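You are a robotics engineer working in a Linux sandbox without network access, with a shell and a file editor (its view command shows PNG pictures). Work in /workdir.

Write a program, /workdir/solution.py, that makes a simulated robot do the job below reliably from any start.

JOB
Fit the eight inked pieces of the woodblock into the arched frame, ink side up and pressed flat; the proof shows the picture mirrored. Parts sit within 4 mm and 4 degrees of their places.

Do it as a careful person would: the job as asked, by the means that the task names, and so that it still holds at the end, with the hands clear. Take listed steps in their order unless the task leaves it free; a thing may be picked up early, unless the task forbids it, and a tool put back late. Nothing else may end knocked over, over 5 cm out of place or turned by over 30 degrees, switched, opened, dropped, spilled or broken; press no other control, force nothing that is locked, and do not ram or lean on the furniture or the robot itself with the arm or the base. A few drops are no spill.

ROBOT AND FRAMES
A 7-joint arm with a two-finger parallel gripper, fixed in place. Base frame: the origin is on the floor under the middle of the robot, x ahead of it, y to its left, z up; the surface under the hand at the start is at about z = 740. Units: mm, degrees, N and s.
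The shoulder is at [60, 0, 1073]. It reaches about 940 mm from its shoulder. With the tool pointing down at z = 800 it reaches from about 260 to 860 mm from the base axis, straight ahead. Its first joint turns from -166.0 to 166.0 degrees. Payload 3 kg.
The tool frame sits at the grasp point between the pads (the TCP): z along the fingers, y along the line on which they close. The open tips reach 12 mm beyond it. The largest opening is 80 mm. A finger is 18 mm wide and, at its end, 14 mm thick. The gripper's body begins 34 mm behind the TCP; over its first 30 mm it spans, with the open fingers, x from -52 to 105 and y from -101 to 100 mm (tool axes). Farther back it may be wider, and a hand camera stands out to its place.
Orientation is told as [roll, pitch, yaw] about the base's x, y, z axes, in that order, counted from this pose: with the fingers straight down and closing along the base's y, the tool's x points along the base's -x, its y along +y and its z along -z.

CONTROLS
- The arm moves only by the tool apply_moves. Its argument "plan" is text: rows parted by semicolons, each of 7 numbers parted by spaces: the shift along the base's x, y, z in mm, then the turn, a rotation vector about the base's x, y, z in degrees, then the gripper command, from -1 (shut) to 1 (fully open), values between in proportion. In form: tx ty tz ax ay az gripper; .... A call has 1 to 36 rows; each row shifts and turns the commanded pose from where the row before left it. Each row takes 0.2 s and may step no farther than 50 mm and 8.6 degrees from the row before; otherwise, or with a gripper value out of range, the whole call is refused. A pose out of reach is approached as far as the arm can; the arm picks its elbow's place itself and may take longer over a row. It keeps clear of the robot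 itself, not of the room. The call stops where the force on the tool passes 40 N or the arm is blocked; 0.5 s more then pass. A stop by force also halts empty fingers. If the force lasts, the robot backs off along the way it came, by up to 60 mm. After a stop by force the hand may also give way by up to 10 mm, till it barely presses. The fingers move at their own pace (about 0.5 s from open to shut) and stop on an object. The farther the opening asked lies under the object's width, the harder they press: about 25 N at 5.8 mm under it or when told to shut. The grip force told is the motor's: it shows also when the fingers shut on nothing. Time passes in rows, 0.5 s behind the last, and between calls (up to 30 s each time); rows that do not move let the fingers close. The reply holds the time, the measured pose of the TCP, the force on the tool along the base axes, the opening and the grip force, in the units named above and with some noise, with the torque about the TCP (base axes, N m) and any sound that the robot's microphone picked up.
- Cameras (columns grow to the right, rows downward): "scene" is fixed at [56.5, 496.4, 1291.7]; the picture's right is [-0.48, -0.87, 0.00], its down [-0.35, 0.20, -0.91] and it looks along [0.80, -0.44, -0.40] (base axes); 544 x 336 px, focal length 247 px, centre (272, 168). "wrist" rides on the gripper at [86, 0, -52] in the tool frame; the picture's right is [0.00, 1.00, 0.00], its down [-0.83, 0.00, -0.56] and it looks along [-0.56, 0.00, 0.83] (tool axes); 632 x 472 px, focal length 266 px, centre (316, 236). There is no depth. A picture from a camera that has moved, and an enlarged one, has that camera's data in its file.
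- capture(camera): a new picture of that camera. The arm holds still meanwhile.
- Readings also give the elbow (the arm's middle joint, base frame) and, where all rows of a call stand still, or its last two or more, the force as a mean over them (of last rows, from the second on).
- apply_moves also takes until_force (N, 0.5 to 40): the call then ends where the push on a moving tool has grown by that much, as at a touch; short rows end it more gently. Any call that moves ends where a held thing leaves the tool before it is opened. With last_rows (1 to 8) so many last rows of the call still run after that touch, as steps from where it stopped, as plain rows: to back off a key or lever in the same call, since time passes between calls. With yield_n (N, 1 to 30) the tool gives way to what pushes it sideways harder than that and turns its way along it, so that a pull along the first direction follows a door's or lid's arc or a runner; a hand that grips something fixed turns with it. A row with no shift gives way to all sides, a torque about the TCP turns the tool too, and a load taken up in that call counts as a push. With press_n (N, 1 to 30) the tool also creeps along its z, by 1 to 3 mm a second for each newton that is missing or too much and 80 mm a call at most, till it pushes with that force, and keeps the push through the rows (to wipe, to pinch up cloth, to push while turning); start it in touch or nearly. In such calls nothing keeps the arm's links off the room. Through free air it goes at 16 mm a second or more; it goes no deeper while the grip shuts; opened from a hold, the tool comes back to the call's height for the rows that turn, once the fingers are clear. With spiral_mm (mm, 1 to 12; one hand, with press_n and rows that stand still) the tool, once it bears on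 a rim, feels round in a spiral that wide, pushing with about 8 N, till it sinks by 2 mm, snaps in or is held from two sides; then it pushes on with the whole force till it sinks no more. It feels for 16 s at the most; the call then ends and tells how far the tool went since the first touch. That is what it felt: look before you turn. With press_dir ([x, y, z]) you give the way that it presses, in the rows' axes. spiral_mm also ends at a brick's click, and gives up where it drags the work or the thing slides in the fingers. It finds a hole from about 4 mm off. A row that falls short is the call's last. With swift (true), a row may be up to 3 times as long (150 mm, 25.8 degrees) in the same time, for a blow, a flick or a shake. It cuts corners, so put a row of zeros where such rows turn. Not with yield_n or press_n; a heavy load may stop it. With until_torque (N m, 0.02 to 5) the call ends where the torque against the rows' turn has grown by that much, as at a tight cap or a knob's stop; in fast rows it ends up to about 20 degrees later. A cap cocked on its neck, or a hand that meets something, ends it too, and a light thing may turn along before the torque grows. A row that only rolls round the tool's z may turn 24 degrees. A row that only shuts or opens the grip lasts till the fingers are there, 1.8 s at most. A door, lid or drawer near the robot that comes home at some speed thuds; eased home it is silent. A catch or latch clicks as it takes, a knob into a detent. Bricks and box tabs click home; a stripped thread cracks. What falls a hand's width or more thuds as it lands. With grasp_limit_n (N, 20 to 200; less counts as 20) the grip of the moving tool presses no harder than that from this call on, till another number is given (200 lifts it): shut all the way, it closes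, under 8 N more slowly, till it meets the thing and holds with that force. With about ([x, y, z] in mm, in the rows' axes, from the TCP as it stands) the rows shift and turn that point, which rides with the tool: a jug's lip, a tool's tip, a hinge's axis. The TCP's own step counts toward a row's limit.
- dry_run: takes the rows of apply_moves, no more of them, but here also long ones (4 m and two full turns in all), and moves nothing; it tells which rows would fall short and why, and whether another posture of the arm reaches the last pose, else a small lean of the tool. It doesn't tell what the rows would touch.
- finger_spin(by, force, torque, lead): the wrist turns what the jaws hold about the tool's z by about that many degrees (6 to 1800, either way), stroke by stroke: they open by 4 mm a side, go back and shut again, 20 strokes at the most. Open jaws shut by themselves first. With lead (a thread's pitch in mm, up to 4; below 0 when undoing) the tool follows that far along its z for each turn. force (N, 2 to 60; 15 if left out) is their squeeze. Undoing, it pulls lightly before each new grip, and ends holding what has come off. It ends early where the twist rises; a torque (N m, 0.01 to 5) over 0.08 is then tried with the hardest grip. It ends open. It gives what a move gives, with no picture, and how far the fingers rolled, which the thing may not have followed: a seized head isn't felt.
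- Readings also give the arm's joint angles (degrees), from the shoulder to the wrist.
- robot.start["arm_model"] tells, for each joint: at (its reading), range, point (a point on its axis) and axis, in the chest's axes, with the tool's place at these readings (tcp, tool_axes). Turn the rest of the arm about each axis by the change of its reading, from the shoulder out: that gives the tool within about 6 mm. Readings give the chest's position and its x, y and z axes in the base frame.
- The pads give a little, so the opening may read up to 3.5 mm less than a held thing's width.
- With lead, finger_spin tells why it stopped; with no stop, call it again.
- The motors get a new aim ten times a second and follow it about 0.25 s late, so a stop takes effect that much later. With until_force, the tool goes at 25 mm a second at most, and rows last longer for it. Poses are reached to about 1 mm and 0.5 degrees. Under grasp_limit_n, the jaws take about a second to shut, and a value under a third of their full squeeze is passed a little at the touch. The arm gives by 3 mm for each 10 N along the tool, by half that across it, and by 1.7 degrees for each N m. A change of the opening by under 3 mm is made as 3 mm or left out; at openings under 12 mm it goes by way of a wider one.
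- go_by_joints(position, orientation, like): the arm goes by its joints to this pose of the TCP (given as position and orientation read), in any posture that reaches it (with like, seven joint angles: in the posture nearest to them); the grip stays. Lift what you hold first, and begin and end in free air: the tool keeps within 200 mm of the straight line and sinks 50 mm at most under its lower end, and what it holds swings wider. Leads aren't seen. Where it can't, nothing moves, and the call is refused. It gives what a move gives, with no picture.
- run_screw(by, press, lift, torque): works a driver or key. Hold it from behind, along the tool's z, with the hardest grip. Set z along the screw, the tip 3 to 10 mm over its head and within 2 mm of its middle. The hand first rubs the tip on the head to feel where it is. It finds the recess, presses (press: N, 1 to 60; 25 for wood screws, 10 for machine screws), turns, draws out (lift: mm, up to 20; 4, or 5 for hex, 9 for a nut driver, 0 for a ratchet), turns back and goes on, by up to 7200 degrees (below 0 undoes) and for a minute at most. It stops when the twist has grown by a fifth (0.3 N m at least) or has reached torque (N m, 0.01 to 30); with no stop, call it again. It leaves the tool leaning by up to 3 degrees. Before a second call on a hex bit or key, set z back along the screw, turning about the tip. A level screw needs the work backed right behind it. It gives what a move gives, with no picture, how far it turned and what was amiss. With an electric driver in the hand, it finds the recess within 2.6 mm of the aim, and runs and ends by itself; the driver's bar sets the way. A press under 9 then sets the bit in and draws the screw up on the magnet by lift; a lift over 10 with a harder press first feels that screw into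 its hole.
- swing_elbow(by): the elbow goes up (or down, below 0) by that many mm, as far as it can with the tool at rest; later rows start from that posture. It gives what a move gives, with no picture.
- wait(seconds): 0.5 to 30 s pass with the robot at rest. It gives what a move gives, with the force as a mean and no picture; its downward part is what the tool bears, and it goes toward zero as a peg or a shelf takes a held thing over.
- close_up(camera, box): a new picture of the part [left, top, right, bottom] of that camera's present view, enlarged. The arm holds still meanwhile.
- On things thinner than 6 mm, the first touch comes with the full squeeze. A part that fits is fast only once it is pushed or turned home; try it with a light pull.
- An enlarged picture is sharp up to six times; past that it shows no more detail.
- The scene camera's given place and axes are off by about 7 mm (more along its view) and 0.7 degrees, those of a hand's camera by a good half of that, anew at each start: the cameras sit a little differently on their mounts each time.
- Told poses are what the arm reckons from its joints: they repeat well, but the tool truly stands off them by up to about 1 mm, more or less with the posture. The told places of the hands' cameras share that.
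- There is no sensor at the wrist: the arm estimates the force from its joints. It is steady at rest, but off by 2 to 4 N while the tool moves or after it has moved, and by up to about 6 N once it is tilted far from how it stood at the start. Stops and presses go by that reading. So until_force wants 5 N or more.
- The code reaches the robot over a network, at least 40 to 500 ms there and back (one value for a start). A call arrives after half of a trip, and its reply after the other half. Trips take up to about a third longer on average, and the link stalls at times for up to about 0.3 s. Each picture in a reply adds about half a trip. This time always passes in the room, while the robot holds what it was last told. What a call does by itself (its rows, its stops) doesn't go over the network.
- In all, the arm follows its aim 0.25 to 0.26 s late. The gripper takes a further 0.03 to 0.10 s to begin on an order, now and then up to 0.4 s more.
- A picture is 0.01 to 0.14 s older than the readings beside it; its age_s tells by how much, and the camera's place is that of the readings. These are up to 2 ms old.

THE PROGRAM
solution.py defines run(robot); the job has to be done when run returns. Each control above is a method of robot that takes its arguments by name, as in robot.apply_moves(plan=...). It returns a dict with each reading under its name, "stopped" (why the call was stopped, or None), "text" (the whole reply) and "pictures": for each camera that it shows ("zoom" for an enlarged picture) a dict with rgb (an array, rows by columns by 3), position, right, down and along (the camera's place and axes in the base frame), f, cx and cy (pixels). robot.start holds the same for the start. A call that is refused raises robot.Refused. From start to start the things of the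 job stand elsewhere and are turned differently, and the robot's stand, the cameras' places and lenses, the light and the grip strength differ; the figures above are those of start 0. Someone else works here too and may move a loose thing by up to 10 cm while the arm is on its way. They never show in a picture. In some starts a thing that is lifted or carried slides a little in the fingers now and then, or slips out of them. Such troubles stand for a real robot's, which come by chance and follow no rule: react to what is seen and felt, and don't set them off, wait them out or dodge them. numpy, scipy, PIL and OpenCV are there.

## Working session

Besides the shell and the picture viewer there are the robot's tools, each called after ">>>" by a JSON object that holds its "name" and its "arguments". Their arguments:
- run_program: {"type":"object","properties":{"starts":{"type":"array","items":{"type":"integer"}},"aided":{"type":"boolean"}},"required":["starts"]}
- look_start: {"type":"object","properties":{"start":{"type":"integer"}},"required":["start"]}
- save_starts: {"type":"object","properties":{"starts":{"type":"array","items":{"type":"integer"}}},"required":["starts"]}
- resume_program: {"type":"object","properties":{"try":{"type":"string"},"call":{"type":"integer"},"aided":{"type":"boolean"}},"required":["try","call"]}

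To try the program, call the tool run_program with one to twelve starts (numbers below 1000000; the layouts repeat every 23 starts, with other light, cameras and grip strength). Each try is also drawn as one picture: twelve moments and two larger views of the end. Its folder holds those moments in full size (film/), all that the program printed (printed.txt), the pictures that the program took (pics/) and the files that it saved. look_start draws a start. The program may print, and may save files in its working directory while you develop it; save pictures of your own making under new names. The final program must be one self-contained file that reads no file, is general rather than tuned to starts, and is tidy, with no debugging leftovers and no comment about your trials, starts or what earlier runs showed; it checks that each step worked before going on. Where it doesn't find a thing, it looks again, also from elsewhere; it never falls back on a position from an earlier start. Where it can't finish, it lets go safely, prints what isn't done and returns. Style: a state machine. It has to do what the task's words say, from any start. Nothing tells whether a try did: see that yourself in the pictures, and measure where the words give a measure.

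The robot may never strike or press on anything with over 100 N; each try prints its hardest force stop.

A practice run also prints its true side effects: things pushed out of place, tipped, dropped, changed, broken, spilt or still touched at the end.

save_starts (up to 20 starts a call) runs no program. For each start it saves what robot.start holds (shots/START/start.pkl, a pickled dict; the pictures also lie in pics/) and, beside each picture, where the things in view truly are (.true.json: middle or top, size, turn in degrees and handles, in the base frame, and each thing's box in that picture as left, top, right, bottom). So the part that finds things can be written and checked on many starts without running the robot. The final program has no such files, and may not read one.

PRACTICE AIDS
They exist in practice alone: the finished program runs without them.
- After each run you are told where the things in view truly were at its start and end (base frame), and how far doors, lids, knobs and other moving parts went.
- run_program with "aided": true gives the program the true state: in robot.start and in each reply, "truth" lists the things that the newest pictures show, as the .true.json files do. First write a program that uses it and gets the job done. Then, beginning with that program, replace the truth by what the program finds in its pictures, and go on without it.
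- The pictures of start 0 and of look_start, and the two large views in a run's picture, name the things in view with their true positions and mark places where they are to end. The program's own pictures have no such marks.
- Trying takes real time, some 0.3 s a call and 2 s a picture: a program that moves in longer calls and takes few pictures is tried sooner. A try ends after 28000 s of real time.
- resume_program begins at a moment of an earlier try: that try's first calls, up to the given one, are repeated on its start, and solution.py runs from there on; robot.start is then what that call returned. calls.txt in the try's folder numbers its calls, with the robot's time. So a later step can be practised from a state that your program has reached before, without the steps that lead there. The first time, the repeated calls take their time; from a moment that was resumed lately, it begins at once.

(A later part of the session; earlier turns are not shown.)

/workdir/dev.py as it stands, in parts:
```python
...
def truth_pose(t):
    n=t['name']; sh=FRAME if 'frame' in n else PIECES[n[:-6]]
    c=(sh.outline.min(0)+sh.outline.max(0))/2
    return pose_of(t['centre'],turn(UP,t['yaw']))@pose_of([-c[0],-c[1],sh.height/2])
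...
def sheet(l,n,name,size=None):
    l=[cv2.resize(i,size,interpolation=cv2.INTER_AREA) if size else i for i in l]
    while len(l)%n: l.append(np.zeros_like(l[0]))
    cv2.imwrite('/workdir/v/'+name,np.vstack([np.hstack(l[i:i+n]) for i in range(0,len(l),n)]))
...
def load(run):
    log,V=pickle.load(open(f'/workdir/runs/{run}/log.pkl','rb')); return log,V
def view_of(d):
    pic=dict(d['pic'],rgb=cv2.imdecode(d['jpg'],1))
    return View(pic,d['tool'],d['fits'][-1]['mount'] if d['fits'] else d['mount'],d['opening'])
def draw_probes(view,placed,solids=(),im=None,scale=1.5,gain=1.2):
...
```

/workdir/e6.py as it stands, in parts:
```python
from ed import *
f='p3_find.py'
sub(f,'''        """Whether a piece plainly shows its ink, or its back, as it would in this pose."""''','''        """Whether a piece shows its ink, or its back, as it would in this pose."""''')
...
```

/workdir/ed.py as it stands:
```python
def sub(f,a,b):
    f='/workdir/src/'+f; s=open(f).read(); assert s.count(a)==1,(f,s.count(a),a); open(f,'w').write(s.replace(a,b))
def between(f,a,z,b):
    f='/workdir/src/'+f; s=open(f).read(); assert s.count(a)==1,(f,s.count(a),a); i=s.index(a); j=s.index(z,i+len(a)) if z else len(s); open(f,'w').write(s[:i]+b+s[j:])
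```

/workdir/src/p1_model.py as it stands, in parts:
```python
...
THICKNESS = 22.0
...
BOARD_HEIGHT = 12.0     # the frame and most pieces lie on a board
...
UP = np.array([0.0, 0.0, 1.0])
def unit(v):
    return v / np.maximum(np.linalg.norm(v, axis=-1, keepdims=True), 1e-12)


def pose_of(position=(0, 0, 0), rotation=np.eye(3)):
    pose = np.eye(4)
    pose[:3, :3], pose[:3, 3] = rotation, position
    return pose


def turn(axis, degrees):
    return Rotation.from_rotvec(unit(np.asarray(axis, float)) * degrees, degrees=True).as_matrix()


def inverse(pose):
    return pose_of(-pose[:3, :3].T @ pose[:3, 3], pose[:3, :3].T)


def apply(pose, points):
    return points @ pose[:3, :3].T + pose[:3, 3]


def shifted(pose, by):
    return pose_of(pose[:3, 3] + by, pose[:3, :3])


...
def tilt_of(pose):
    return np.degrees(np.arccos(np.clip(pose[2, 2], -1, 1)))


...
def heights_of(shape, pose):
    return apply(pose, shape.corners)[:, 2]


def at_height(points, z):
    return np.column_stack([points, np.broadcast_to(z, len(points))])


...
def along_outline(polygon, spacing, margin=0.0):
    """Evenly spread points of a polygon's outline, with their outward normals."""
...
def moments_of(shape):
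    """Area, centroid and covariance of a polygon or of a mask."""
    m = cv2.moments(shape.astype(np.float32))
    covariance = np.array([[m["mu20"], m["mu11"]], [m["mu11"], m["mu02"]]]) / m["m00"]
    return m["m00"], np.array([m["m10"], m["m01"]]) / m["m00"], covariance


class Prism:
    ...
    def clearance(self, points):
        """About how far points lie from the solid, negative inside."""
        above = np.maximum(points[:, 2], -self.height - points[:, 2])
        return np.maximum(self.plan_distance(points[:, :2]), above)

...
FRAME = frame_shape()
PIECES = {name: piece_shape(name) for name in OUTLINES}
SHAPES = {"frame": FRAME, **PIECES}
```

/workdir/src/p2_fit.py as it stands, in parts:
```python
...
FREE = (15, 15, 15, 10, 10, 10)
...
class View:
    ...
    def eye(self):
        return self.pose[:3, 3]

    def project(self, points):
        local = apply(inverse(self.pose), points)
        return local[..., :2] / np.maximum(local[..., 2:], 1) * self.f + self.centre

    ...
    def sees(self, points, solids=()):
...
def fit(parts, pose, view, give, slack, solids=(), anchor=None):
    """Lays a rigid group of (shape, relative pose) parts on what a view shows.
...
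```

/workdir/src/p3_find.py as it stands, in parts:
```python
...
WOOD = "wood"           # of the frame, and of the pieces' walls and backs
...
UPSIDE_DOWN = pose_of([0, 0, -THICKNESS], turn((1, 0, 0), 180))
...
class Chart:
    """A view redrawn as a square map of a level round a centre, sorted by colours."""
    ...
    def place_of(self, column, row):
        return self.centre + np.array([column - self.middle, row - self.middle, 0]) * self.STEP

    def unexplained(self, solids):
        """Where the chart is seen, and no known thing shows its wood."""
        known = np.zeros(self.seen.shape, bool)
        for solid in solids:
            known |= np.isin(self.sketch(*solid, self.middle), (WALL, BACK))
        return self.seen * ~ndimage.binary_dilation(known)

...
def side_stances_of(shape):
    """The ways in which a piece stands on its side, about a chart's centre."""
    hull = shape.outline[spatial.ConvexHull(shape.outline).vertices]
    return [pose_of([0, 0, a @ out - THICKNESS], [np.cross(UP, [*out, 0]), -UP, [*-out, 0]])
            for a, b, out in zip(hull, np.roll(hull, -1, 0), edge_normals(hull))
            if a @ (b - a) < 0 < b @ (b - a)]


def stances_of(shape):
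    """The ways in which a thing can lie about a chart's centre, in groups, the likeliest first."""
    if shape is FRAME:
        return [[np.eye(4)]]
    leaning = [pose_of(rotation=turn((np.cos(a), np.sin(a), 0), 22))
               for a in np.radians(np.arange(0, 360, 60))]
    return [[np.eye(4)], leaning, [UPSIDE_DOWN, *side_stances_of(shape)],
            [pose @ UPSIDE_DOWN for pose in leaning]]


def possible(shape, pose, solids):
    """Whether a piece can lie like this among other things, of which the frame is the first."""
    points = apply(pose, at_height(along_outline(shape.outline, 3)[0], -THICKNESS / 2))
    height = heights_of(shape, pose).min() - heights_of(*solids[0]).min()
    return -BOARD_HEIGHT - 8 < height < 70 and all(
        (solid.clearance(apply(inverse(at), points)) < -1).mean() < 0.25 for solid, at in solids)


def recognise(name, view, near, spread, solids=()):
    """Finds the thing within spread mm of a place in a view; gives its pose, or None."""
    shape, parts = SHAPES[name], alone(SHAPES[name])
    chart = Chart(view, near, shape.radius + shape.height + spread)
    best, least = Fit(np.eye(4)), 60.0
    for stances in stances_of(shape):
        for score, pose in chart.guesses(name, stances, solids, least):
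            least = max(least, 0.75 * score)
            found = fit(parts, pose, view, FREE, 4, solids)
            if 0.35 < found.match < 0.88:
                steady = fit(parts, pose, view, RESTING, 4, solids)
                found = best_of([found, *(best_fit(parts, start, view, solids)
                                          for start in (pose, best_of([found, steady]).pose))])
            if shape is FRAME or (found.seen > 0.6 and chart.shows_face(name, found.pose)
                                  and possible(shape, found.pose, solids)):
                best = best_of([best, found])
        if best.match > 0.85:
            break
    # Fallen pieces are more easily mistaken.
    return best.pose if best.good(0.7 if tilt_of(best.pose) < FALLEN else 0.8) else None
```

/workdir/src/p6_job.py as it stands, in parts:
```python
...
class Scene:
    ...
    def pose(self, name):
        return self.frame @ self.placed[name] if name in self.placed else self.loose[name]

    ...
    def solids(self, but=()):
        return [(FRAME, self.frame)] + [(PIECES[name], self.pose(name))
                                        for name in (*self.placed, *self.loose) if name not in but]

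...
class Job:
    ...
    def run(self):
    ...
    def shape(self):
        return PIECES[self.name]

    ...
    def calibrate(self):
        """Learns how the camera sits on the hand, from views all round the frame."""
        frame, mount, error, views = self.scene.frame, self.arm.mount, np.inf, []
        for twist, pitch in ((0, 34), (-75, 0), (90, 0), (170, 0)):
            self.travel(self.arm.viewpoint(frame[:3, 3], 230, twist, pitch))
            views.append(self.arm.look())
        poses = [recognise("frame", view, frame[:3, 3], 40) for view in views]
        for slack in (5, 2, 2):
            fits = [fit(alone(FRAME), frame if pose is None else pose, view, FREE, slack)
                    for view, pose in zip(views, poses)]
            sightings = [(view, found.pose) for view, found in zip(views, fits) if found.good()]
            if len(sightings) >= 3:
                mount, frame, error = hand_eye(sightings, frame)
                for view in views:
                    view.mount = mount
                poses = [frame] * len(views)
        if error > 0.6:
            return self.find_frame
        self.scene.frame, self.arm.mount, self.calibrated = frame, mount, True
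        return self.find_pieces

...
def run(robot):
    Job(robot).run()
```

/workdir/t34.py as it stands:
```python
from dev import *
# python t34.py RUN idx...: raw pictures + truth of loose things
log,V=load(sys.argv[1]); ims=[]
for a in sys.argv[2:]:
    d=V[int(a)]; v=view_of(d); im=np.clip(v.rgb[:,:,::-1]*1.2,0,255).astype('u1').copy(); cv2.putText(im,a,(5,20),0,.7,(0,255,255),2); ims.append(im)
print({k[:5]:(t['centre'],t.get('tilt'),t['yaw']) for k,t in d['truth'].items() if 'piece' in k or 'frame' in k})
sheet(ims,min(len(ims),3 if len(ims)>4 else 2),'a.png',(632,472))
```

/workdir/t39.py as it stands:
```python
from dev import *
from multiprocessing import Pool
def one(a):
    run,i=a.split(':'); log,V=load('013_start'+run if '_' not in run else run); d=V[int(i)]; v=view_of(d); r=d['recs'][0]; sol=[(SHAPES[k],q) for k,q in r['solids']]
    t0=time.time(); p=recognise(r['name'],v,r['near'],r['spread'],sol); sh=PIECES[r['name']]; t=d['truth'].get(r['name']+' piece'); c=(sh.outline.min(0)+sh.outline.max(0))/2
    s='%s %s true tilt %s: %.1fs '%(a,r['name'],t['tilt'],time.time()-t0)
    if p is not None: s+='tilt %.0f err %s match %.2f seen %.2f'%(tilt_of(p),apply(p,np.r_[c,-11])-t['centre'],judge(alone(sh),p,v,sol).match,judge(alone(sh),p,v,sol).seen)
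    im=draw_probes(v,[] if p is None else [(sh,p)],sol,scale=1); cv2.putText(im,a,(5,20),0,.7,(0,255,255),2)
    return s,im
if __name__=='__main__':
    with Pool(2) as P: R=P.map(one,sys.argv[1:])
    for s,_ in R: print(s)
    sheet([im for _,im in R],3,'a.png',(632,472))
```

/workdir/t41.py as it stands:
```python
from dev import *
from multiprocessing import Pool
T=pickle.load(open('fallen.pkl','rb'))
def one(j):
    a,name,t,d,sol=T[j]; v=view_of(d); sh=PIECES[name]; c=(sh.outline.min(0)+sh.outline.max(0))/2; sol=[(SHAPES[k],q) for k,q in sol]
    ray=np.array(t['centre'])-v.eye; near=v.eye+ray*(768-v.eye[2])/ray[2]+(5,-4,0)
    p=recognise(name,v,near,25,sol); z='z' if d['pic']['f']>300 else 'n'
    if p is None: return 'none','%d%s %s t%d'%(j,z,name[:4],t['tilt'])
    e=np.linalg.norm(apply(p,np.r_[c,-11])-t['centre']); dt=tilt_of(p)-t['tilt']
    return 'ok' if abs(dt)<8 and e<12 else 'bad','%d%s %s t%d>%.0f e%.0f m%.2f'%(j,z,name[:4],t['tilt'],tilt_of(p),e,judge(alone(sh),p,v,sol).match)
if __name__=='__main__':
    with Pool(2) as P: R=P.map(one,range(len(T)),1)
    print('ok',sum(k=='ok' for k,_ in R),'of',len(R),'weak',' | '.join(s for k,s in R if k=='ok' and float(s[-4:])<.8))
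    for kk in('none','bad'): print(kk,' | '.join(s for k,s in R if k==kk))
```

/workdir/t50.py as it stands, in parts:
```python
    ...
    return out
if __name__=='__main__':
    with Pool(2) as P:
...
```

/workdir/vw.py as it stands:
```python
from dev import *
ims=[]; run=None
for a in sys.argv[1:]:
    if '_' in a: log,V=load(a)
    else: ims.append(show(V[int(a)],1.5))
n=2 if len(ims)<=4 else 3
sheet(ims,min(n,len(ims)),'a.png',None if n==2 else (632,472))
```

View /workdir/v/a.png

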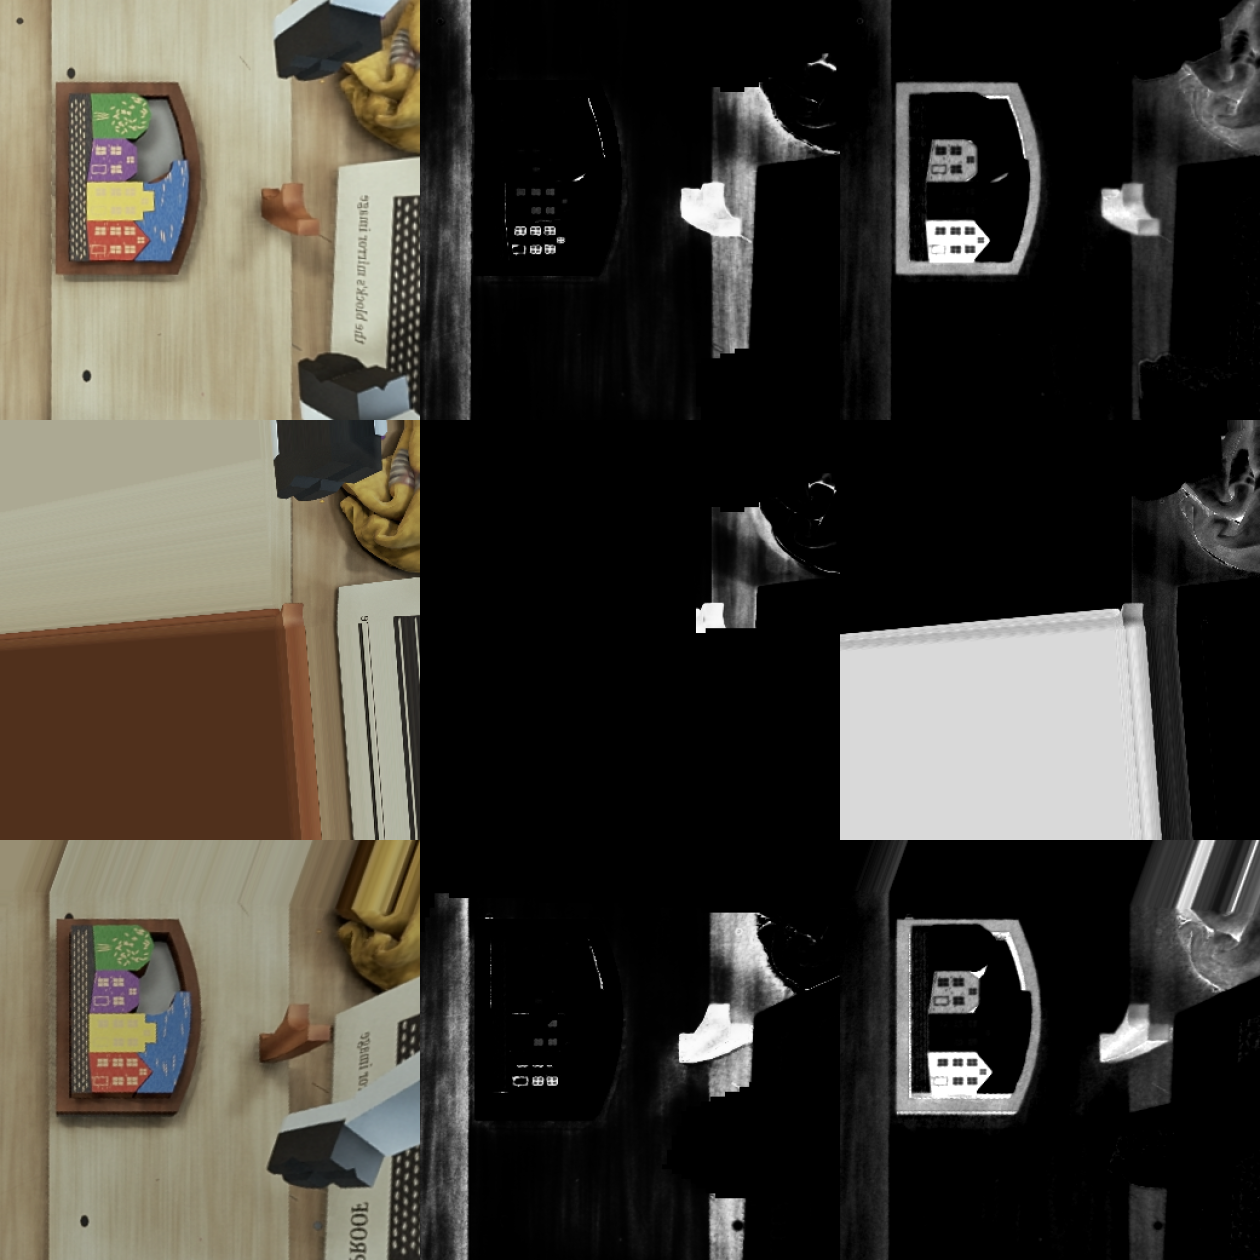

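```bash
cd /workdir && cat mkfallen.py; cat > t52.py <<'E'
from dev import *
from multiprocessing import Pool
def patches(self,colour,shape,solids,levels):
    seen = self.unexplained(solids) if colour == WOOD else self.seen
    wanted = np.linalg.eigvalsh(moments_of(shape.outline)[2]); found=[]
    for level in levels:
        mask = (self.shares[colour] * seen > level).astype(np.uint8)
        mask = cv2.morphologyEx(mask, cv2.MORPH_CLOSE, np.ones((3, 3)))
        labels, _ = ndimage.label(ndimage.binary_opening(mask, np.ones((5, 5))))
        for label, box in enumerate(ndimage.find_objects(labels), 1):
            _, middle, spread = moments_of(labels[box] == label)
            ratios = np.sqrt(np.linalg.eigvalsh(spread) / wanted) * self.STEP
            if 0.3 < ratios.min() and ratios.max() < 1.7 and 0.2 < ratios.prod() < 1.9:
                place = self.place_of(*middle + (box[1].start, box[0].start))
                found.append((abs(np.log(ratios)).sum(), place))
    out=[]
    for _,p in sorted(found, key=lambda patch: patch[0]):
        if all(np.linalg.norm(p-q)>20 for q in out) and 230<np.hypot(p[0]-60,p[1])<940: out.append(p)
    return out
VAR=[(.5,),(.7,),(.8,),(.9,),(.5,.9),(.5,.85),(.5,.95)]
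def one(run):
    log,V=load(run[5:]); out=[]
    for i,d in enumerate(V):
        if not d['state'] or d['state'][0]!='find_pieces' or d['pic']['f']>300: continue
        fr=[t for k,t in d['truth'].items() if 'frame' in k][0]
        fallen=[(k[:-6],t) for k,t in d['truth'].items() if k.endswith(' piece') and t['tilt']>45]
        if not fallen: continue
        v=view_of(d); sol=[(FRAME,truth_pose(fr))]+[(PIECES[k[:-6]],truth_pose(t)) for k,t in d['truth'].items() if k.endswith(' piece') and t['tilt']<3]
        ax=v.pose[:3,2]; ch=None
        for name,t in fallen[:1]:
            c=np.array(t['centre'],float)
            if not v.sees(c+np.array([[30,0,0],[-30,0,0],[0,30,0],[0,-30,0],[0,0,0]])).all() or len(out)>=14: continue
            ch=Chart(v,v.eye+ax*(768-v.eye[2])/ax[2],520); ray=c-v.eye; near=v.eye+ray*(768-v.eye[2])/ray[2]
            r=[]
            for lv in VAR:
                P=patches(ch,WOOD,PIECES[name],sol,lv); k=[j for j,p in enumerate(P) if np.linalg.norm(p-near)<30]
                r.append((k[0] if k else 9,min(len(P),3)))
            out.append((run[5:],i,name,t['tilt'],r))
    return out
if __name__=='__main__':
    with Pool(2) as P: R=sum(P.map(one,sorted(glob.glob('runs/01[3456]_start*')),1),[])
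    A=np.array([r[4] for r in R]); print(len(R))
    for j,lv in enumerate(VAR): print(lv,'first',(A[:,j,0]==0).sum(),'top3',(A[:,j,0]<3).sum(),'cands',A[:,j,1].sum())
    print(' | '.join('%s:%d %s t%d'%(r[0].replace('_start',':'),r[1],r[2][:4],r[3]) for r in R if r[4][4][0]>2))
E
time python t52.py
```

```text
from dev import *
# test set of views that show a fallen piece
out=[]
for run in sorted(sum([glob.glob('runs/%s_start*'%r) for r in sys.argv[1:]],[])):
    log,V=load(run[5:]); cnt={}
    for i,d in enumerate(V):
        sol=d['recs'][0]['solids'] if d['recs'] else d['fits'][0]['solids'] if d['fits'] else None
        if not sol or sol[0][0]!='frame': continue
        for k,t in d['truth'].items():
            if 'piece' not in k or t['tilt']<45: continue
            v=View(dict(d['pic'],rgb=np.zeros((472,632,3))),d['tool'],d['mount'],d['opening']); name=k[:-6]; sh=PIECES[name]; c=np.array(t['centre'])
            ring=c+sh.radius*.85*np.array([[np.cos(a),np.sin(a),0] for a in np.arange(0,6.2,.5)])
            if v.sees(ring).mean()<(.9 if name!='street' else .6) or v.mm_per_px(c)>.9: continue
            key=(name,tuple(np.round(c/30)),round(t['tilt']/15),d['pic']['f']>300)
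            cnt[key]=cnt.get(key,0)+1
            if cnt[key]>2: continue
            out.append((run[5:]+':%d'%i,name,t,{k:d[k] for k in('jpg','pic','tool','mount','opening')}|{'fits':[]},[s for s in sol if s[0]!=name]))
pickle.dump(out,open('fallen.pkl','wb')); print(len(out))
231
(0.5,) first 199 top3 202 cands 413
(0.7,) first 212 top3 219 cands 309
(0.8,) first 217 top3 220 cands 289
(0.9,) first 186 top3 188 cands 255
(0.5, 0.9) first 210 top3 216 cands 446
(0.5, 0.85) first 216 top3 222 cands 438
(0.5, 0.95) first 206 top3 211 cands 458
013:26:68 tree t90 | 015:25:19 stre t91 | 015:25:28 stre t91 | 015:25:32 stre t84 | 015:25:74 stre t87 | 015:25:102 stre t87 | 015:25:111 stre t87 | 015:25:128 stre t87 | 015:29:74 day  t56 | 015:29:87 day  t56 | 016:25:91 even t86 | 016:42:91 step t180 | 016:42:115 step t90 | 016:74:109 stre t180 | 016:74:122 stre t180
real	0m55.104s
user	1m44.017s
sys	0m4.402s
```

```bash
cd /workdir && python - <<'E'
from ed import *
sub('p3_find.py','''        seen = self.unexplained(solids) if colour == WOOD else self.seen
        mask = (self.shares[colour] * seen > 0.5).astype(np.uint8)
''','''        # The table looks much like wood where it lies in shade.
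        seen, sure = (self.unexplained(solids), 0.78) if colour == WOOD else (self.seen, 0.5)
        mask = (self.shares[colour] * seen > sure).astype(np.uint8)
''')
E
grep -v "^     mv" runs/016_start38/trace.txt | cut -c1-330 | awk '/DROP low/{p=1} p' | head -75
```

```text
DROP low house [639.6,17.,860.3] 25
[386] recover low house -> find_pieces
[532] find_pieces low house -> check #76 #77(day  0.93/0.57 i0.74) #78(even 0.95/0.54) #79(sun 0.98/0.98 i0.88) #80(low  0.69/0.41 i0.00) #81 #82(low  0.60/0.40) #83 #84(day  0.19/0.69 i0.05) #85(even 0.93/0.61 i0.93) #86(low  0.77/0.76 i0.00) #87 #88(day  0.95/0.69 i0.87) #89(low  0.90/0.48 i0.00) #90 #91(low  0.67/0.43 i0.00) 
[539] check low house -> choose #113(fram 0.95/0.67)(step 0.87/0.98 i0.87)(tree 0.79/0.99 i0.69)(gabl 0.92/0.85 i0.73)(stre 0.90/0.90 i0.77) fr [621.71,13.98,-89.73] off st[0.1,-0.3,0.2] ga[-0.5,-0.1,0.6] tr[0.5,0.2,-0.2] st[-0.9,0.6,1.3]
[539] choose stepped house -> nudge
[550] nudge stepped house -> check
[552] check stepped house -> choose #114(fram 0.95/0.67)(step 0.95/0.98 i0.88)(tree 0.78/0.99 i0.68)(gabl 0.71/0.87 i0.74)(stre 0.90/0.88 i0.73) fr [621.57,13.96,-89.71] off st[0.1,-0.3,0.2] ga[-0.6,-0.,0.4] tr[0.5,0.2,-0.2] st[0.4,0.4,0.4]
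[556] approach day sky -> close_in #115(day  0.97/0.94) piece [762.09,241.26,774.6] tilt 0 r 742 grasp [0.48,-1.67,3.] hd 16 lean 0 roll 0 w 49 c 0.9
[558] close_in day sky -> take #116(day  0.97/0.89)
[564] take day sky -> carry
[566] carry day sky -> align #117(day  0.97/0.73) inhand [-0.01,-0.38,-0.42,0.69,-0.27,0.16] w 47.2
[570] align day sky -> align #118(day  0.97/0.73)(fram 0.91/0.53) err [-0.46,1.12,-9.94,0.02,-0.19,-0.05] entry [0.5,0.] fr [621.45,14.18,-89.77]
[570] align day sky -> lower #119(day  0.98/0.73)(fram 0.92/0.49) err [-1.01,-0.02,0.13,-0.02,-0.11,-0.07] entry [0.5,0.] fr [621.34,14.4,-89.7]
[576] lower day sky -> let_go
[579] let_go day sky -> check
[582] check day sky -> choose #120(fram 0.95/0.56)(day  0.92/0.82 i0.87)(step 0.94/0.96 i0.88)(tree 0.80/0.99 i0.67)(gabl 0.71/0.86 i0.71)(stre 0.89/0.90 i0.77) fr [621.52,14.03,-89.64] off st[0.2,-0.3,0.1] ga[-0.3,-0.4,0.] tr[0.6,0.2,-0.3] st[0.3,-0.,0.3] da[0.8,-0.4,-0.2]
[615] press day sky -> choose
[618] approach evening sky -> close_in #121(even 0.97/0.97) piece [803.4,-135.28,774.8] tilt 0 r 755 grasp [10.39,-8.02,3.] hd 102 lean 0 roll 0 w 56 c -0.0
[623] close_in evening sky -> take #122(even 0.96/0.84)
[629] take evening sky -> carry
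[631] carry evening sky -> align #123(even 0.88/0.67) inhand [0.15,-0.09,0.2,-0.1,0.22,-1.08] w 54.5
align evening sky INTERRUPTED stopped in row 2: the force on the tool passed its limit at 40 N (the readings are from after the stop); the commanded pose is now the measured one
A move ended early: stopped in row 2: the force on the tool passed its limit at 40 N (the readings are from after the stop); the commanded pose is now the measured one
[637] recover evening sky -> put_back
[644] put_back evening sky -> find_pieces
[693] find_pieces evening sky -> check #125 #126(even 0.96/0.99 i0.92) #127(sun 0.98/0.99 i0.89) #128 #129 #130 #131(low  0.89/0.52 i0.00) #132 #133 #134 #135 #136 #137 #138(low  0.90/0.99 i0.00)
[705] check evening sky -> choose #139(fram 0.99/0.49)(day  0.93/0.81 i0.88)(step 0.94/0.96 i0.86)(gabl 0.59/0.86 i0.72)(stre 0.93/0.90 i0.75) fr [621.4,14.28,-89.72] off st[0.1,-0.6,-0.] ga[-0.2,-0.8,-0.1] tr[0.6,0.2,-0.3] st[0.2,-0.,0.2] da[0.6,-0.3,-0.1]
[709] approach evening sky -> close_in #140(even 0.95/1.00) piece [805.22,-135.77,774.78] tilt 0 r 757 grasp [10.04,-6.38,3.44] hd 102 lean 8 roll 0 w 56 c 1.2
[710] close_in evening sky -> take #141(even 0.96/0.84)
[716] take evening sky -> carry
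[718] carry evening sky -> align #142(even 0.94/0.68) inhand [0.37,-0.22,-0.49,-0.43,0.29,-0.03] w 55.4
[725] align evening sky -> align #143(even 0.92/0.68)(fram 0.90/0.43) err [-1.37,-0.96,-14.83,1.15,-4.4,-0.17] entry [1.5,-1.] fr [621.68,13.65,-89.74]
[725] align evening sky -> put_back #144(even 0.45/0.64) err [-2.79,2.43,-3.29,0.05,-0.23,0.15] entry [1.5,-1.] fr [621.68,13.65,-89.74]
[732] put_back evening sky -> find_pieces
[783] find_pieces evening sky -> check #145 #146(even 0.94/0.98 i0.93) #147(sun 0.99/0.99 i0.89) #148 #149 #150 #151(low  0.85/0.40 i0.00) #152 #153 #154 #155 #156 #157 #158 #159 #160(low  0.92/0.99 i0.00)
[794] check evening sky -> choose #161(fram 1.00/0.64)(day  0.92/0.82 i0.88)(step 0.88/0.96 i0.86)(tree 0.98/0.63 i0.48)(gabl 0.65/0.85 i0.71)(stre 0.96/0.84 i0.77) fr [616.9,15.14,-92.19] off st[0.1,-0.6,-0.] ga[-0.3,-0.8,-0.2] tr[0.8,-1.5,0.1] st[0.2,-0.,0.3] da[0.6,-0.2,-0.1]
[798] approach evening sky -> close_in #162(even 0.95/0.97) piece [800.43,-129.05,775.] tilt 0 r 751 grasp [10.73,-9.65,3.44] hd 102 lean 8 roll 0 w 56 c 1.2
[801] close_in evening sky -> take #163(even 0.87/0.86)
[806] take evening sky -> carry
[809] carry evening sky -> align #164(even 0.89/0.64) inhand [-0.93,-0.1,0.89,-1.01,0.3,-3.59] w 53.5
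align evening sky INTERRUPTED stopped in row 2: the force on the tool passed its limit at 42 N (the readings are from after the stop); the commanded pose is now the measured one
A move ended early: stopped in row 2: the force on the tool passed its limit at 42 N (the readings are from after the stop); the commanded pose is now the measured one
[814] recover evening sky -> put_back
[822] put_back evening sky -> find_pieces
[872] find_pieces evening sky -> check #166 #167(even 0.92/0.98 i0.91) #168(sun 0.98/0.99 i0.89) #169 #170 #171 #172(low  0.73/0.28) #173 #174 #175 #176 #177 #178 #179(low  0.86/0.99 i0.00)
[884] check evening sky -> choose #180(fram 1.00/0.49)(day  0.92/0.81 i0.88)(step 0.88/0.96 i0.86)(gabl 0.71/0.85 i0.71)(stre 0.95/0.84 i0.78) fr [616.33,14.75,-92.16] off st[-0.,-0.6,-0.] ga[-0.4,-0.7,0.1] tr[0.8,-1.5,0.1] st[0.2,-0.1,0.3] da[0.5,-0.3,-0.1]
[888] approach evening sky -> close_in #181(even 0.95/0.99) piece [800.6,-128.28,774.79] tilt 1 r 751 grasp [10.08,-22.,3.] hd 90 lean 0 roll 0 w 53 c 1.6
[890] close_in evening sky -> take #182(even 0.90/0.80)
[896] take evening sky -> carry
[899] carry evening sky -> align #183(even 0.86/0.52) inhand [0.1,-0.15,-0.07,-0.66,0.39,-0.17] w 51.8
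align evening sky INTERRUPTED stopped in row 3: the force on the tool passed its limit at 43 N (the readings are from after the stop); the commanded pose is now the measured one
A move ended early: stopped in row 3: the force on the tool passed its limit at 43 N (the readings are from after the stop); the commanded pose is now the measured one
[902] recover evening sky -> put_back
[911] put_back evening sky -> find_pieces
[960] find_pieces evening sky -> check #185 #186(even 0.92/0.98 i0.90) #187(sun 0.98/0.99 i0.89) #188 #189 #190 #191(low  0.81/0.29 i0.00) #192 #193 #194 #195 #196 #197 #198 #199(low  0.95/0.99 i0.00)
[972] check evening sky -> choose #200(fram 1.00/0.49)(day  0.91/0.81 i0.88)(step 0.89/0.96 i0.88)(gabl 0.64/0.85 i0.71)(stre 0.94/0.84 i0.76) fr [616.68,15.03,-92.22] off st[0.,-0.6,0.] ga[-0.4,-0.7,-0.] tr[0.8,-1.5,0.1] st[0.2,-0.,0.3] da[0.6,-0.2,-0.1]
[976] approach evening sky -> close_in #201(even 0.95/0.98) piece [800.58,-128.58,774.79] tilt 0 r 751 grasp [10.39,-8.02,3.] hd 102 lean 0 roll 0 w 56 c 2.0
[978] close_in evening sky -> take #202(even 0.97/0.86)
[984] take evening sky -> carry
[987] carry evening sky -> align #203(even 0.90/0.68) inhand [0.29,-0.2,0.2,0.12,0.5,-0.2] w 55.1
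[993] align evening sky -> align #204(even 0.94/0.67)(fram 0.88/0.38) err [-1.87,-1.36,-14.91,0.22,-3.9,-0.92] entry [0.5,-1.5] fr [616.69,14.56,-92.24]
[993] align evening sky -> put_back #205(even 0.43/0.66) err [-1.77,2.71,-2.63,0.26,0.26,0.22] entry [0.5,-1.5] fr [616.69,14.56,-92.24]
[1000] put_back evening sky -> find_pieces
[1016] find_pieces evening sky -> check #206 #207(even 0.96/1.00 i0.93) #208(sun 0.97/0.99 i0.89) #209 #210 #211 #212(low  0.86/0.59 i0.00)
[1030] check evening sky -> choose #213(fram 0.97/0.50)(day  0.92/0.81 i0.87)(step 0.88/0.96 i0.87)(tree 0.67/0.90 i0.47)(gabl 0.71/0.85 i0.72)(stre 0.95/0.84 i0.77) fr [616.53,15.12,-92.2] off st[0.,-0.6,-0.] ga[-0.2,-0.7,0.1] tr[0.7,-1.5,0.1] st[0.2,-0.,0.3] da[0.7,-0.3,-0.1]
[1034] approach evening sky -> close_in #214(even 0.91/0.99) piece [792.88,-126.56,774.79] tilt 0 r 744 grasp [7.68,0.95,3.] hd 112 lean 0 roll 0 w 56 c 2.2
[1036] close_in evening sky -> take #215(even 0.94/0.92)
[1042] take evening sky -> carry
[1045] carry evening sky -> align #216(even 0.92/0.73) inhand [-0.18,-0.23,0.26,-0.32,0.14,0.02] w 55.4
[1051] align evening sky -> align #217(even 0.89/0.73)(fram 0.83/0.37) err [-0.34,-0.68,-9.79,0.03,-0.24,-0.21] entry [1.,-1.5] fr [616.75,14.32,-92.26]
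[1057] align evening sky -> align #218(even 0.85/0.73)(fram 0.80/0.32) err [-0.3,1.56,-0.33,-0.22,0.15,-0.19] entry [1.,-1.5] fr [616.74,14.08,-92.17]
[1057] align evening sky -> lower #219(even 0.88/0.73)(fram 0.80/0.32) err [-1.23,2.22,-0.44,-0.22,0.16,-0.22] entry [1.,-1.5] fr [616.83,14.42,-92.27]
[1066] lower evening sky -> let_go
[1068] let_go evening sky -> check
[1070] check evening sky -> choose #220(fram 0.96/0.45)(even 0.84/0.68 i0.86)(day  0.88/0.80 i0.86)(step 0.88/0.95 i0.87)(tree 0.67/0.86 i0.01)(gabl 0.57/0.85 i0.71)(stre 0.93/0.90 i0.74) fr [616.45,14.88,-92.23] off st[-0.,-0.6,-0.] ga[-0.3,-0.8,0.1] st[0.2,-0.,0.3] da[-0.2,-0.4,0.3] ev[-1.1,0.4,0.4]
```

```bash
cd /workdir && grep "^\[532\]" runs/016_start38/trace.txt | cut -c300-1200; python t34.py 016_start38 76 86 113 124 138 139
```

```text
 #90 #91(low  0.67/0.43 i0.00) #92 #93 #94 #95 #96 #97(low  0.76/0.44 i0.00) #98(low  0.80/0.51) #99 #100 #101 #102 #103 #104 #105 #106(low  0.70/0.44 i0.00) #107 #108(low  0.78/0.37 i0.00) #109 #110 #111 #112
{'arche': ([622.0, 14.0, 762.0], 0, -90.0), 'stree': ([565.0, 13.0, 772.0], 0, -90.0), 'gable': ([609.0, 90.0, 772.0], 0, -90.0), 'stepp': ([612.0, 42.0, 772.0], 0, -89.0), 'low h': ([639.0, -54.0, 794.0], 180, 133.0), 'tree ': ([613.0, -60.0, 772.0], 0, -90.0), 'sun p': ([629.0, -350.0, 763.0], 0, 91.0), 'day s': ([661.0, 53.0, 772.0], 0, -90.0), 'eveni': ([801.0, -135.0, 763.0], 0, -51.0)}
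```

View /workdir/v/a.png

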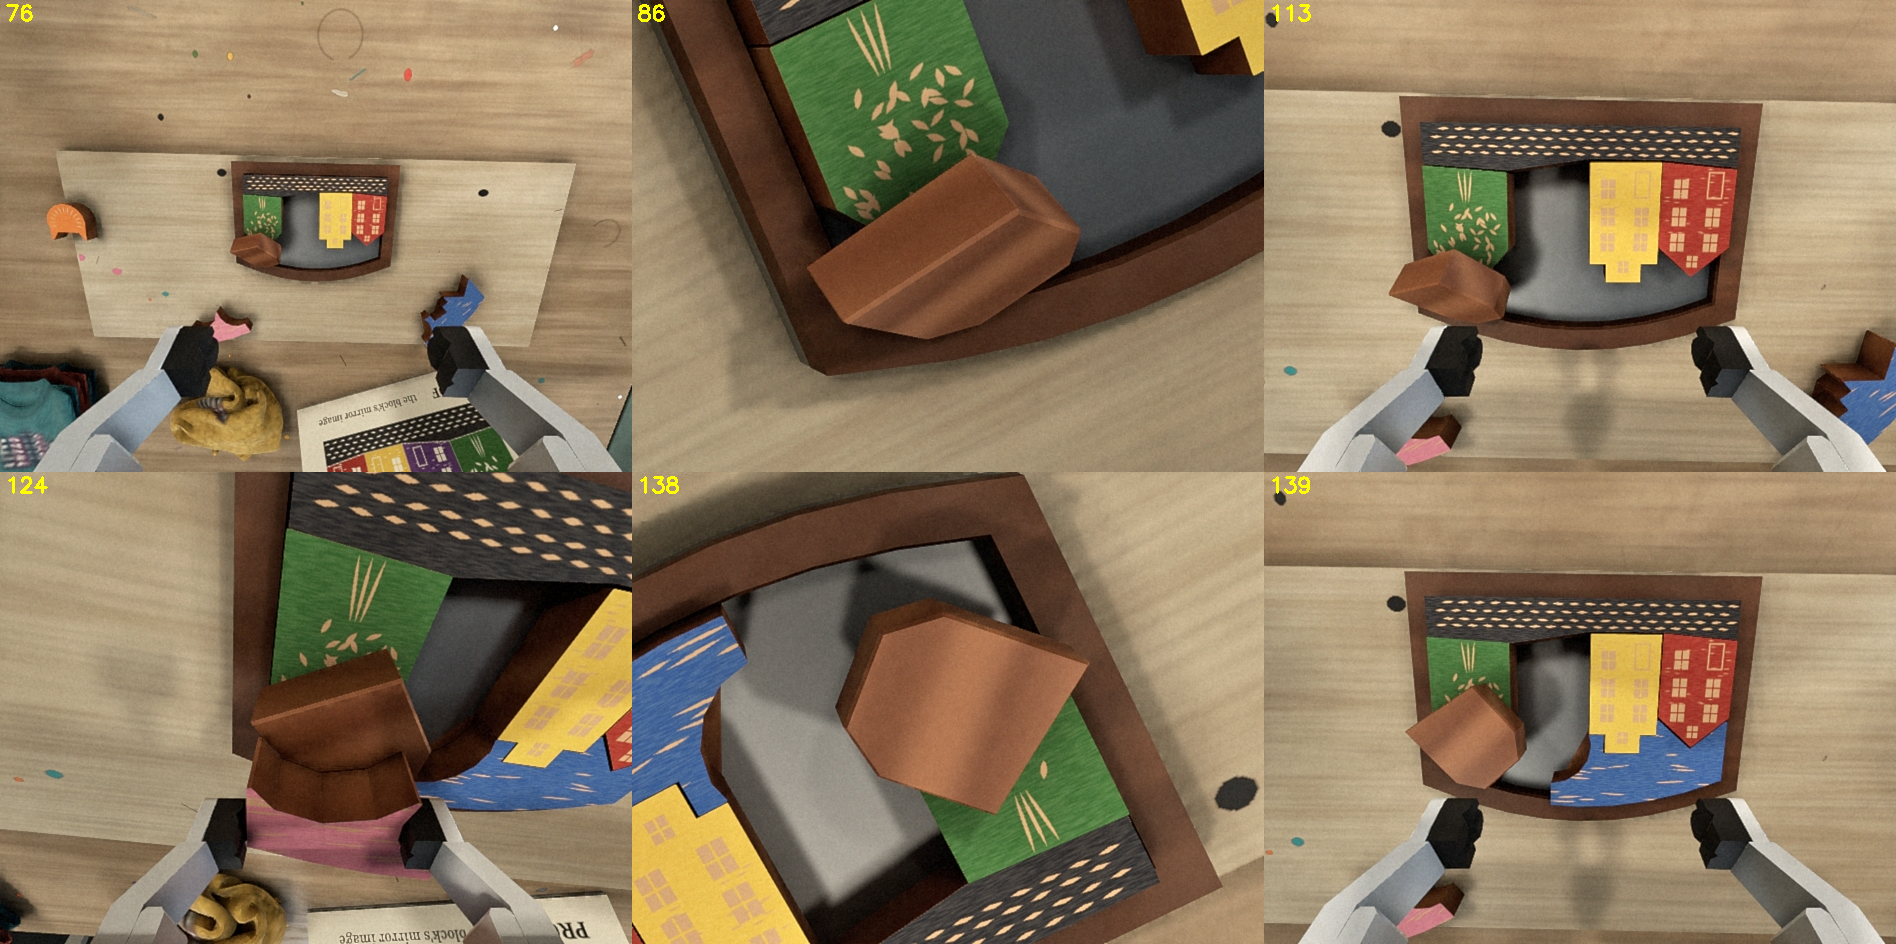

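```bash
cd /workdir && python t39.py 016_start38:80 016_start38:86 016_start38:89 016_start38:97 016_start38:98 016_start38:108; python vw.py 016_start38 80 86 89 97 98 108
```

```text
016_start38:80 low house true tilt 136: 8.2s 
016_start38:86 low house true tilt 136: 9.4s 
016_start38:89 low house true tilt 136: 1.9s 
016_start38:97 low house true tilt 136: 8.7s 
016_start38:98 low house true tilt 136: 8.4s 
016_start38:108 low house true tilt 136: 8.2s 
```

View /workdir/v/a.png

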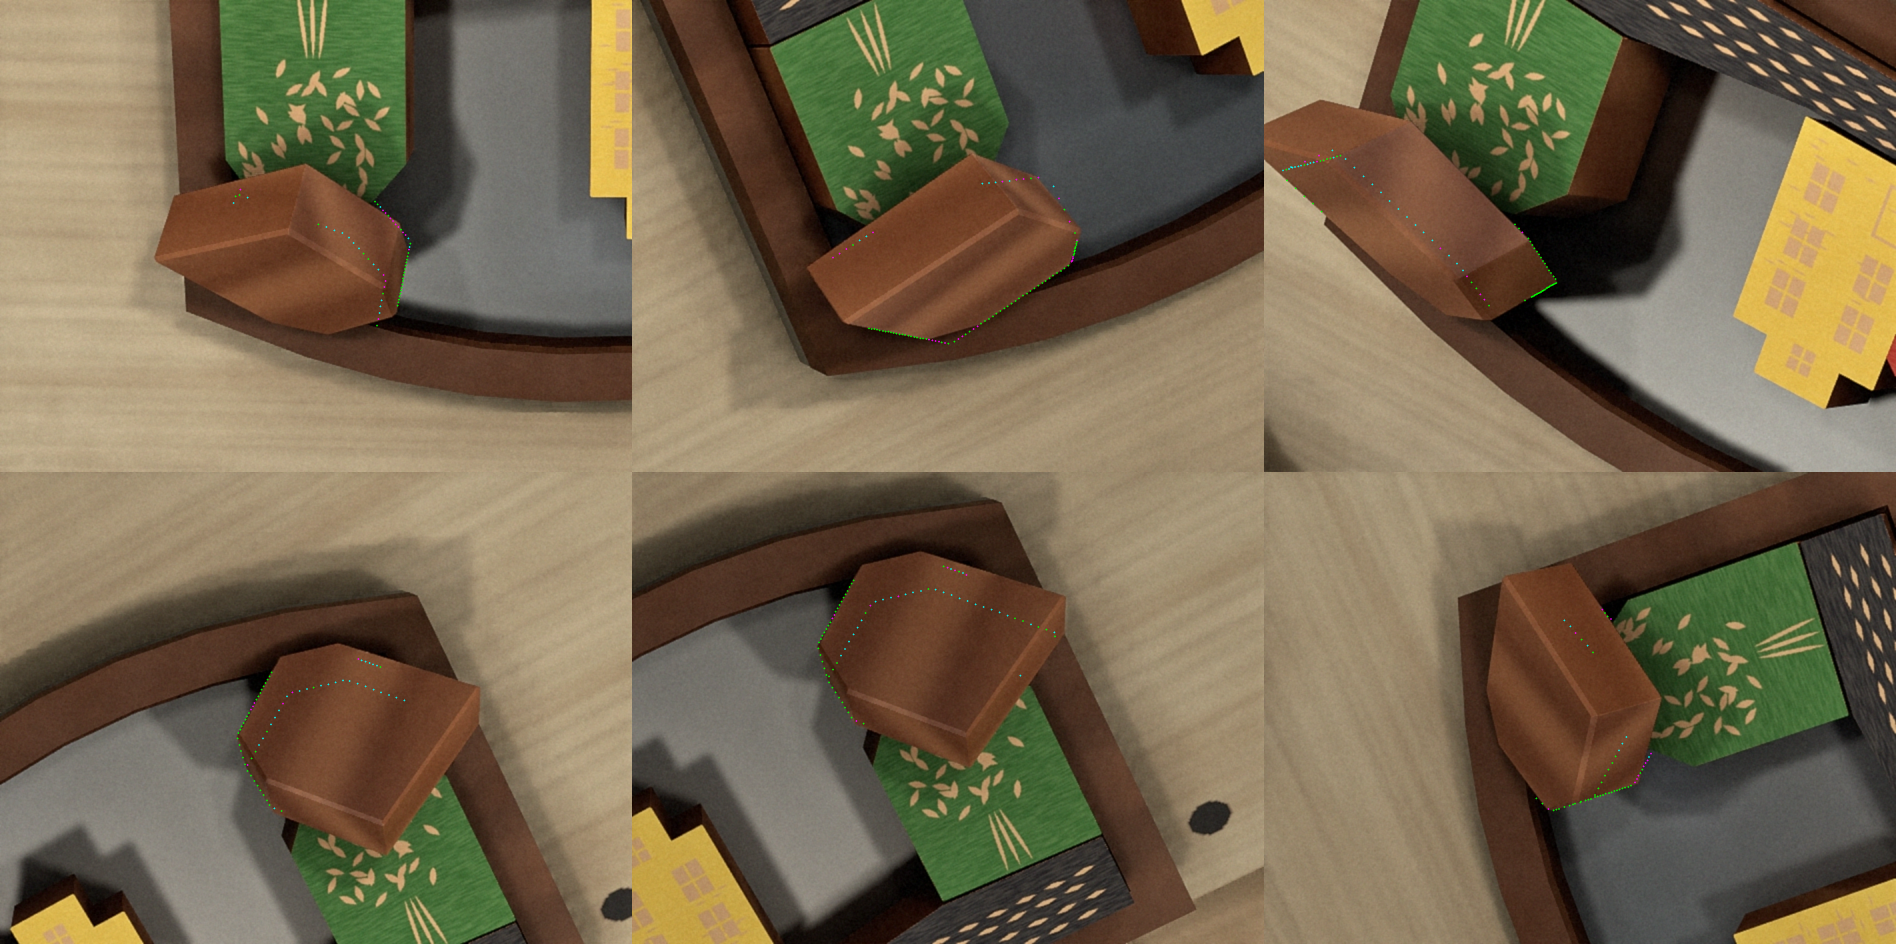

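```bash
cd /workdir && cp fallen.pkl fallen_old.pkl && python mkfallen.py 016 && python - <<'E'
import pickle,numpy as np
new=pickle.load(open('fallen.pkl','rb')); old=pickle.load(open('fallen_old.pkl','rb'))
allv=old+new; pickle.dump(allv,open('fallen.pkl','wb'))
def hard(e):
    a,name,t,d,sol=e; fr=sol[0][1]; loc=np.linalg.inv(fr)@np.r_[t['centre'],1]
    return min(abs(t['tilt']-90),abs(t['tilt']-180))>8 or (abs(loc[0])<125 and abs(loc[1])<95)
H=[e for e in allv if hard(e)]; pickle.dump(H,open('hard.pkl','wb')); print(len(allv),len(H))
E
sed -i "s/T=pickle.load(open('fallen.pkl','rb'))/T=pickle.load(open(sys.argv[1] if len(sys.argv)>1 else 'fallen.pkl','rb'))/" t41.py; time python t41.py hard.pkl
```

```text
109
310 47
ok 32 of 47 weak 
none 2n tree t156 | 10n tree t170 | 18n tree t180 | 19n tree t180 | 31n low  t168 | 33z day  t56 | 34z day  t56 | 35n day  t56 | 39z low  t136 | 40z low  t136 | 41z low  t180 | 43n low  t180 | 46n low  t180
bad 28n stre t91>84 e13 m0.90 | 29n stre t91>83 e25 m0.95
real	2m0.239s
user	3m57.413s
sys	0m0.217s
```

```bash
cd /workdir && python - <<'E'
from ed import *
between('p3_find.py','def stances_of(shape):','def recognise','''def stances_of(shape):
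    """The ways in which a thing can lie about a chart's centre, in groups, the likeliest first."""
    def leaning(angle):
        axes = [turn(UP, heading)[:, 0] for heading in range(0, 360, 60)]
        return [pose_of([0, 0, -THICKNESS * angle / 180], turn(axis, angle)) for axis in axes]

    if shape is FRAME:
        return [[np.eye(4)]]
    return [[np.eye(4)], leaning(22), [UPSIDE_DOWN, *side_stances_of(shape)], leaning(158),
            leaning(128), leaning(52)]


def sunk(shape, pose, solids, depth):
    """Whether much of a piece in this pose would lie inside other things by a depth."""
    points = apply(pose, at_height(along_outline(shape.outline, 3)[0], -THICKNESS / 2))
    return any((solid.clearance(apply(inverse(at), points)) < -depth).mean() > 0.25
               for solid, at in solids)


def possible(shape, pose, solids):
    """Whether a piece can lie like this among other things, of which the frame is the first."""
    height = heights_of(shape, pose).min() - heights_of(*solids[0]).min()
    return -BOARD_HEIGHT - 8 < height < 70 and not sunk(shape, pose, solids, 1)


''')
sub('p3_find.py','''            found = fit(parts, pose, view, FREE, 4, solids)
''','''            while shape is not FRAME and sunk(shape, pose, solids, 2):
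                pose = shifted(pose, 8 * unit(view.eye - pose[:3, 3]))
            found = fit(parts, pose, view, FREE, 4, solids)
''')
E
time python t41.py hard.pkl
```

```text
ok 37 of 47 weak 
none 10n tree t170 | 19n tree t180 | 31n low  t168 | 40z low  t136 | 43n low  t180 | 46n low  t180
bad 18n tree t180>154 e9 m0.80 | 28n stre t91>84 e13 m0.90 | 29n stre t91>83 e25 m0.95 | 41z low  t180>123 e9 m0.86
real	2m19.463s
user	4m35.236s
sys	0m0.174s
```

```bash
cd /workdir && cat > t53.py <<'E'
from dev import *
from multiprocessing import Pool
T=pickle.load(open(sys.argv[1],'rb'))
def one(j):
    a,name,t,d,sol=T[j]; v=view_of(d); sh=PIECES[name]; sol=[(SHAPES[k],q) for k,q in sol]
    ray=np.array(t['centre'])-v.eye; near=v.eye+ray*(768-v.eye[2])/ray[2]+(5,-4,0)
    import dev; F=[]; f0=dev.fit
    def spy(*a,**k):
        r=f0(*a,**k); F.append(r); return r
    dev.fit=spy; p=recognise(name,v,near,25,sol); dev.fit=f0
    c=(sh.outline.min(0)+sh.outline.max(0))/2
    err=lambda r:np.linalg.norm(apply(r.pose,np.r_[c,-11])-t['centre'])+abs(tilt_of(r.pose)-t['tilt'])/2
    b=min(F,key=lambda r:err(r)-10*r.match) if F else None
    im=draw_probes(v,[] if b is None else [(sh,b.pose if p is None else p)],sol,scale=1)
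    if d['pic']['f']<300:
        x,y=np.clip(v.project(np.array(t['centre'],float))-(105,79),0,(421,314)).astype(int); im=draw_probes(v,[] if b is None else [(sh,b.pose if p is None else p)],sol,scale=3)[3*y:3*y+472,3*x:3*x+632].copy()
    cv2.putText(im,'%d %s'%(j,a),(5,20),0,.7,(0,255,255),2)
    return '%d %s t%d n%d '%(j,a,t['tilt'],len(F))+('' if b is None else 'nearest: err %.0f tilt %.0f match %.2f seen %.2f poss %s'%(err(b),tilt_of(b.pose),b.match,b.seen,possible(sh,b.pose,sol))),im
if __name__=='__main__':
    with Pool(2) as P: R=P.map(one,[int(a) for a in sys.argv[2:]],1)
    for s,_ in R: print(s)
    sheet([im for _,im in R],3,'a.png',(632,472))
E
python t53.py hard.pkl 10 19 40 43 46 41
```

```text
10 013_start25:87 t170 n248 nearest: err 17 tilt 166 match 0.46 seen 0.99 poss True
19 013_start25:619 t180 n299 nearest: err 16 tilt 171 match 0.79 seen 0.87 poss True
40 016_start38:84 t136 n351 nearest: err 26 tilt 88 match 0.69 seen 0.85 poss True
43 016_start38:220 t180 n273 nearest: err 12 tilt 162 match 0.67 seen 0.99 poss True
46 016_start38:241 t180 n182 nearest: err 21 tilt 175 match 0.43 seen 0.91 poss True
41 016_start38:131 t180 n297 nearest: err 28 tilt 158 match 0.90 seen 0.65 poss False
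```

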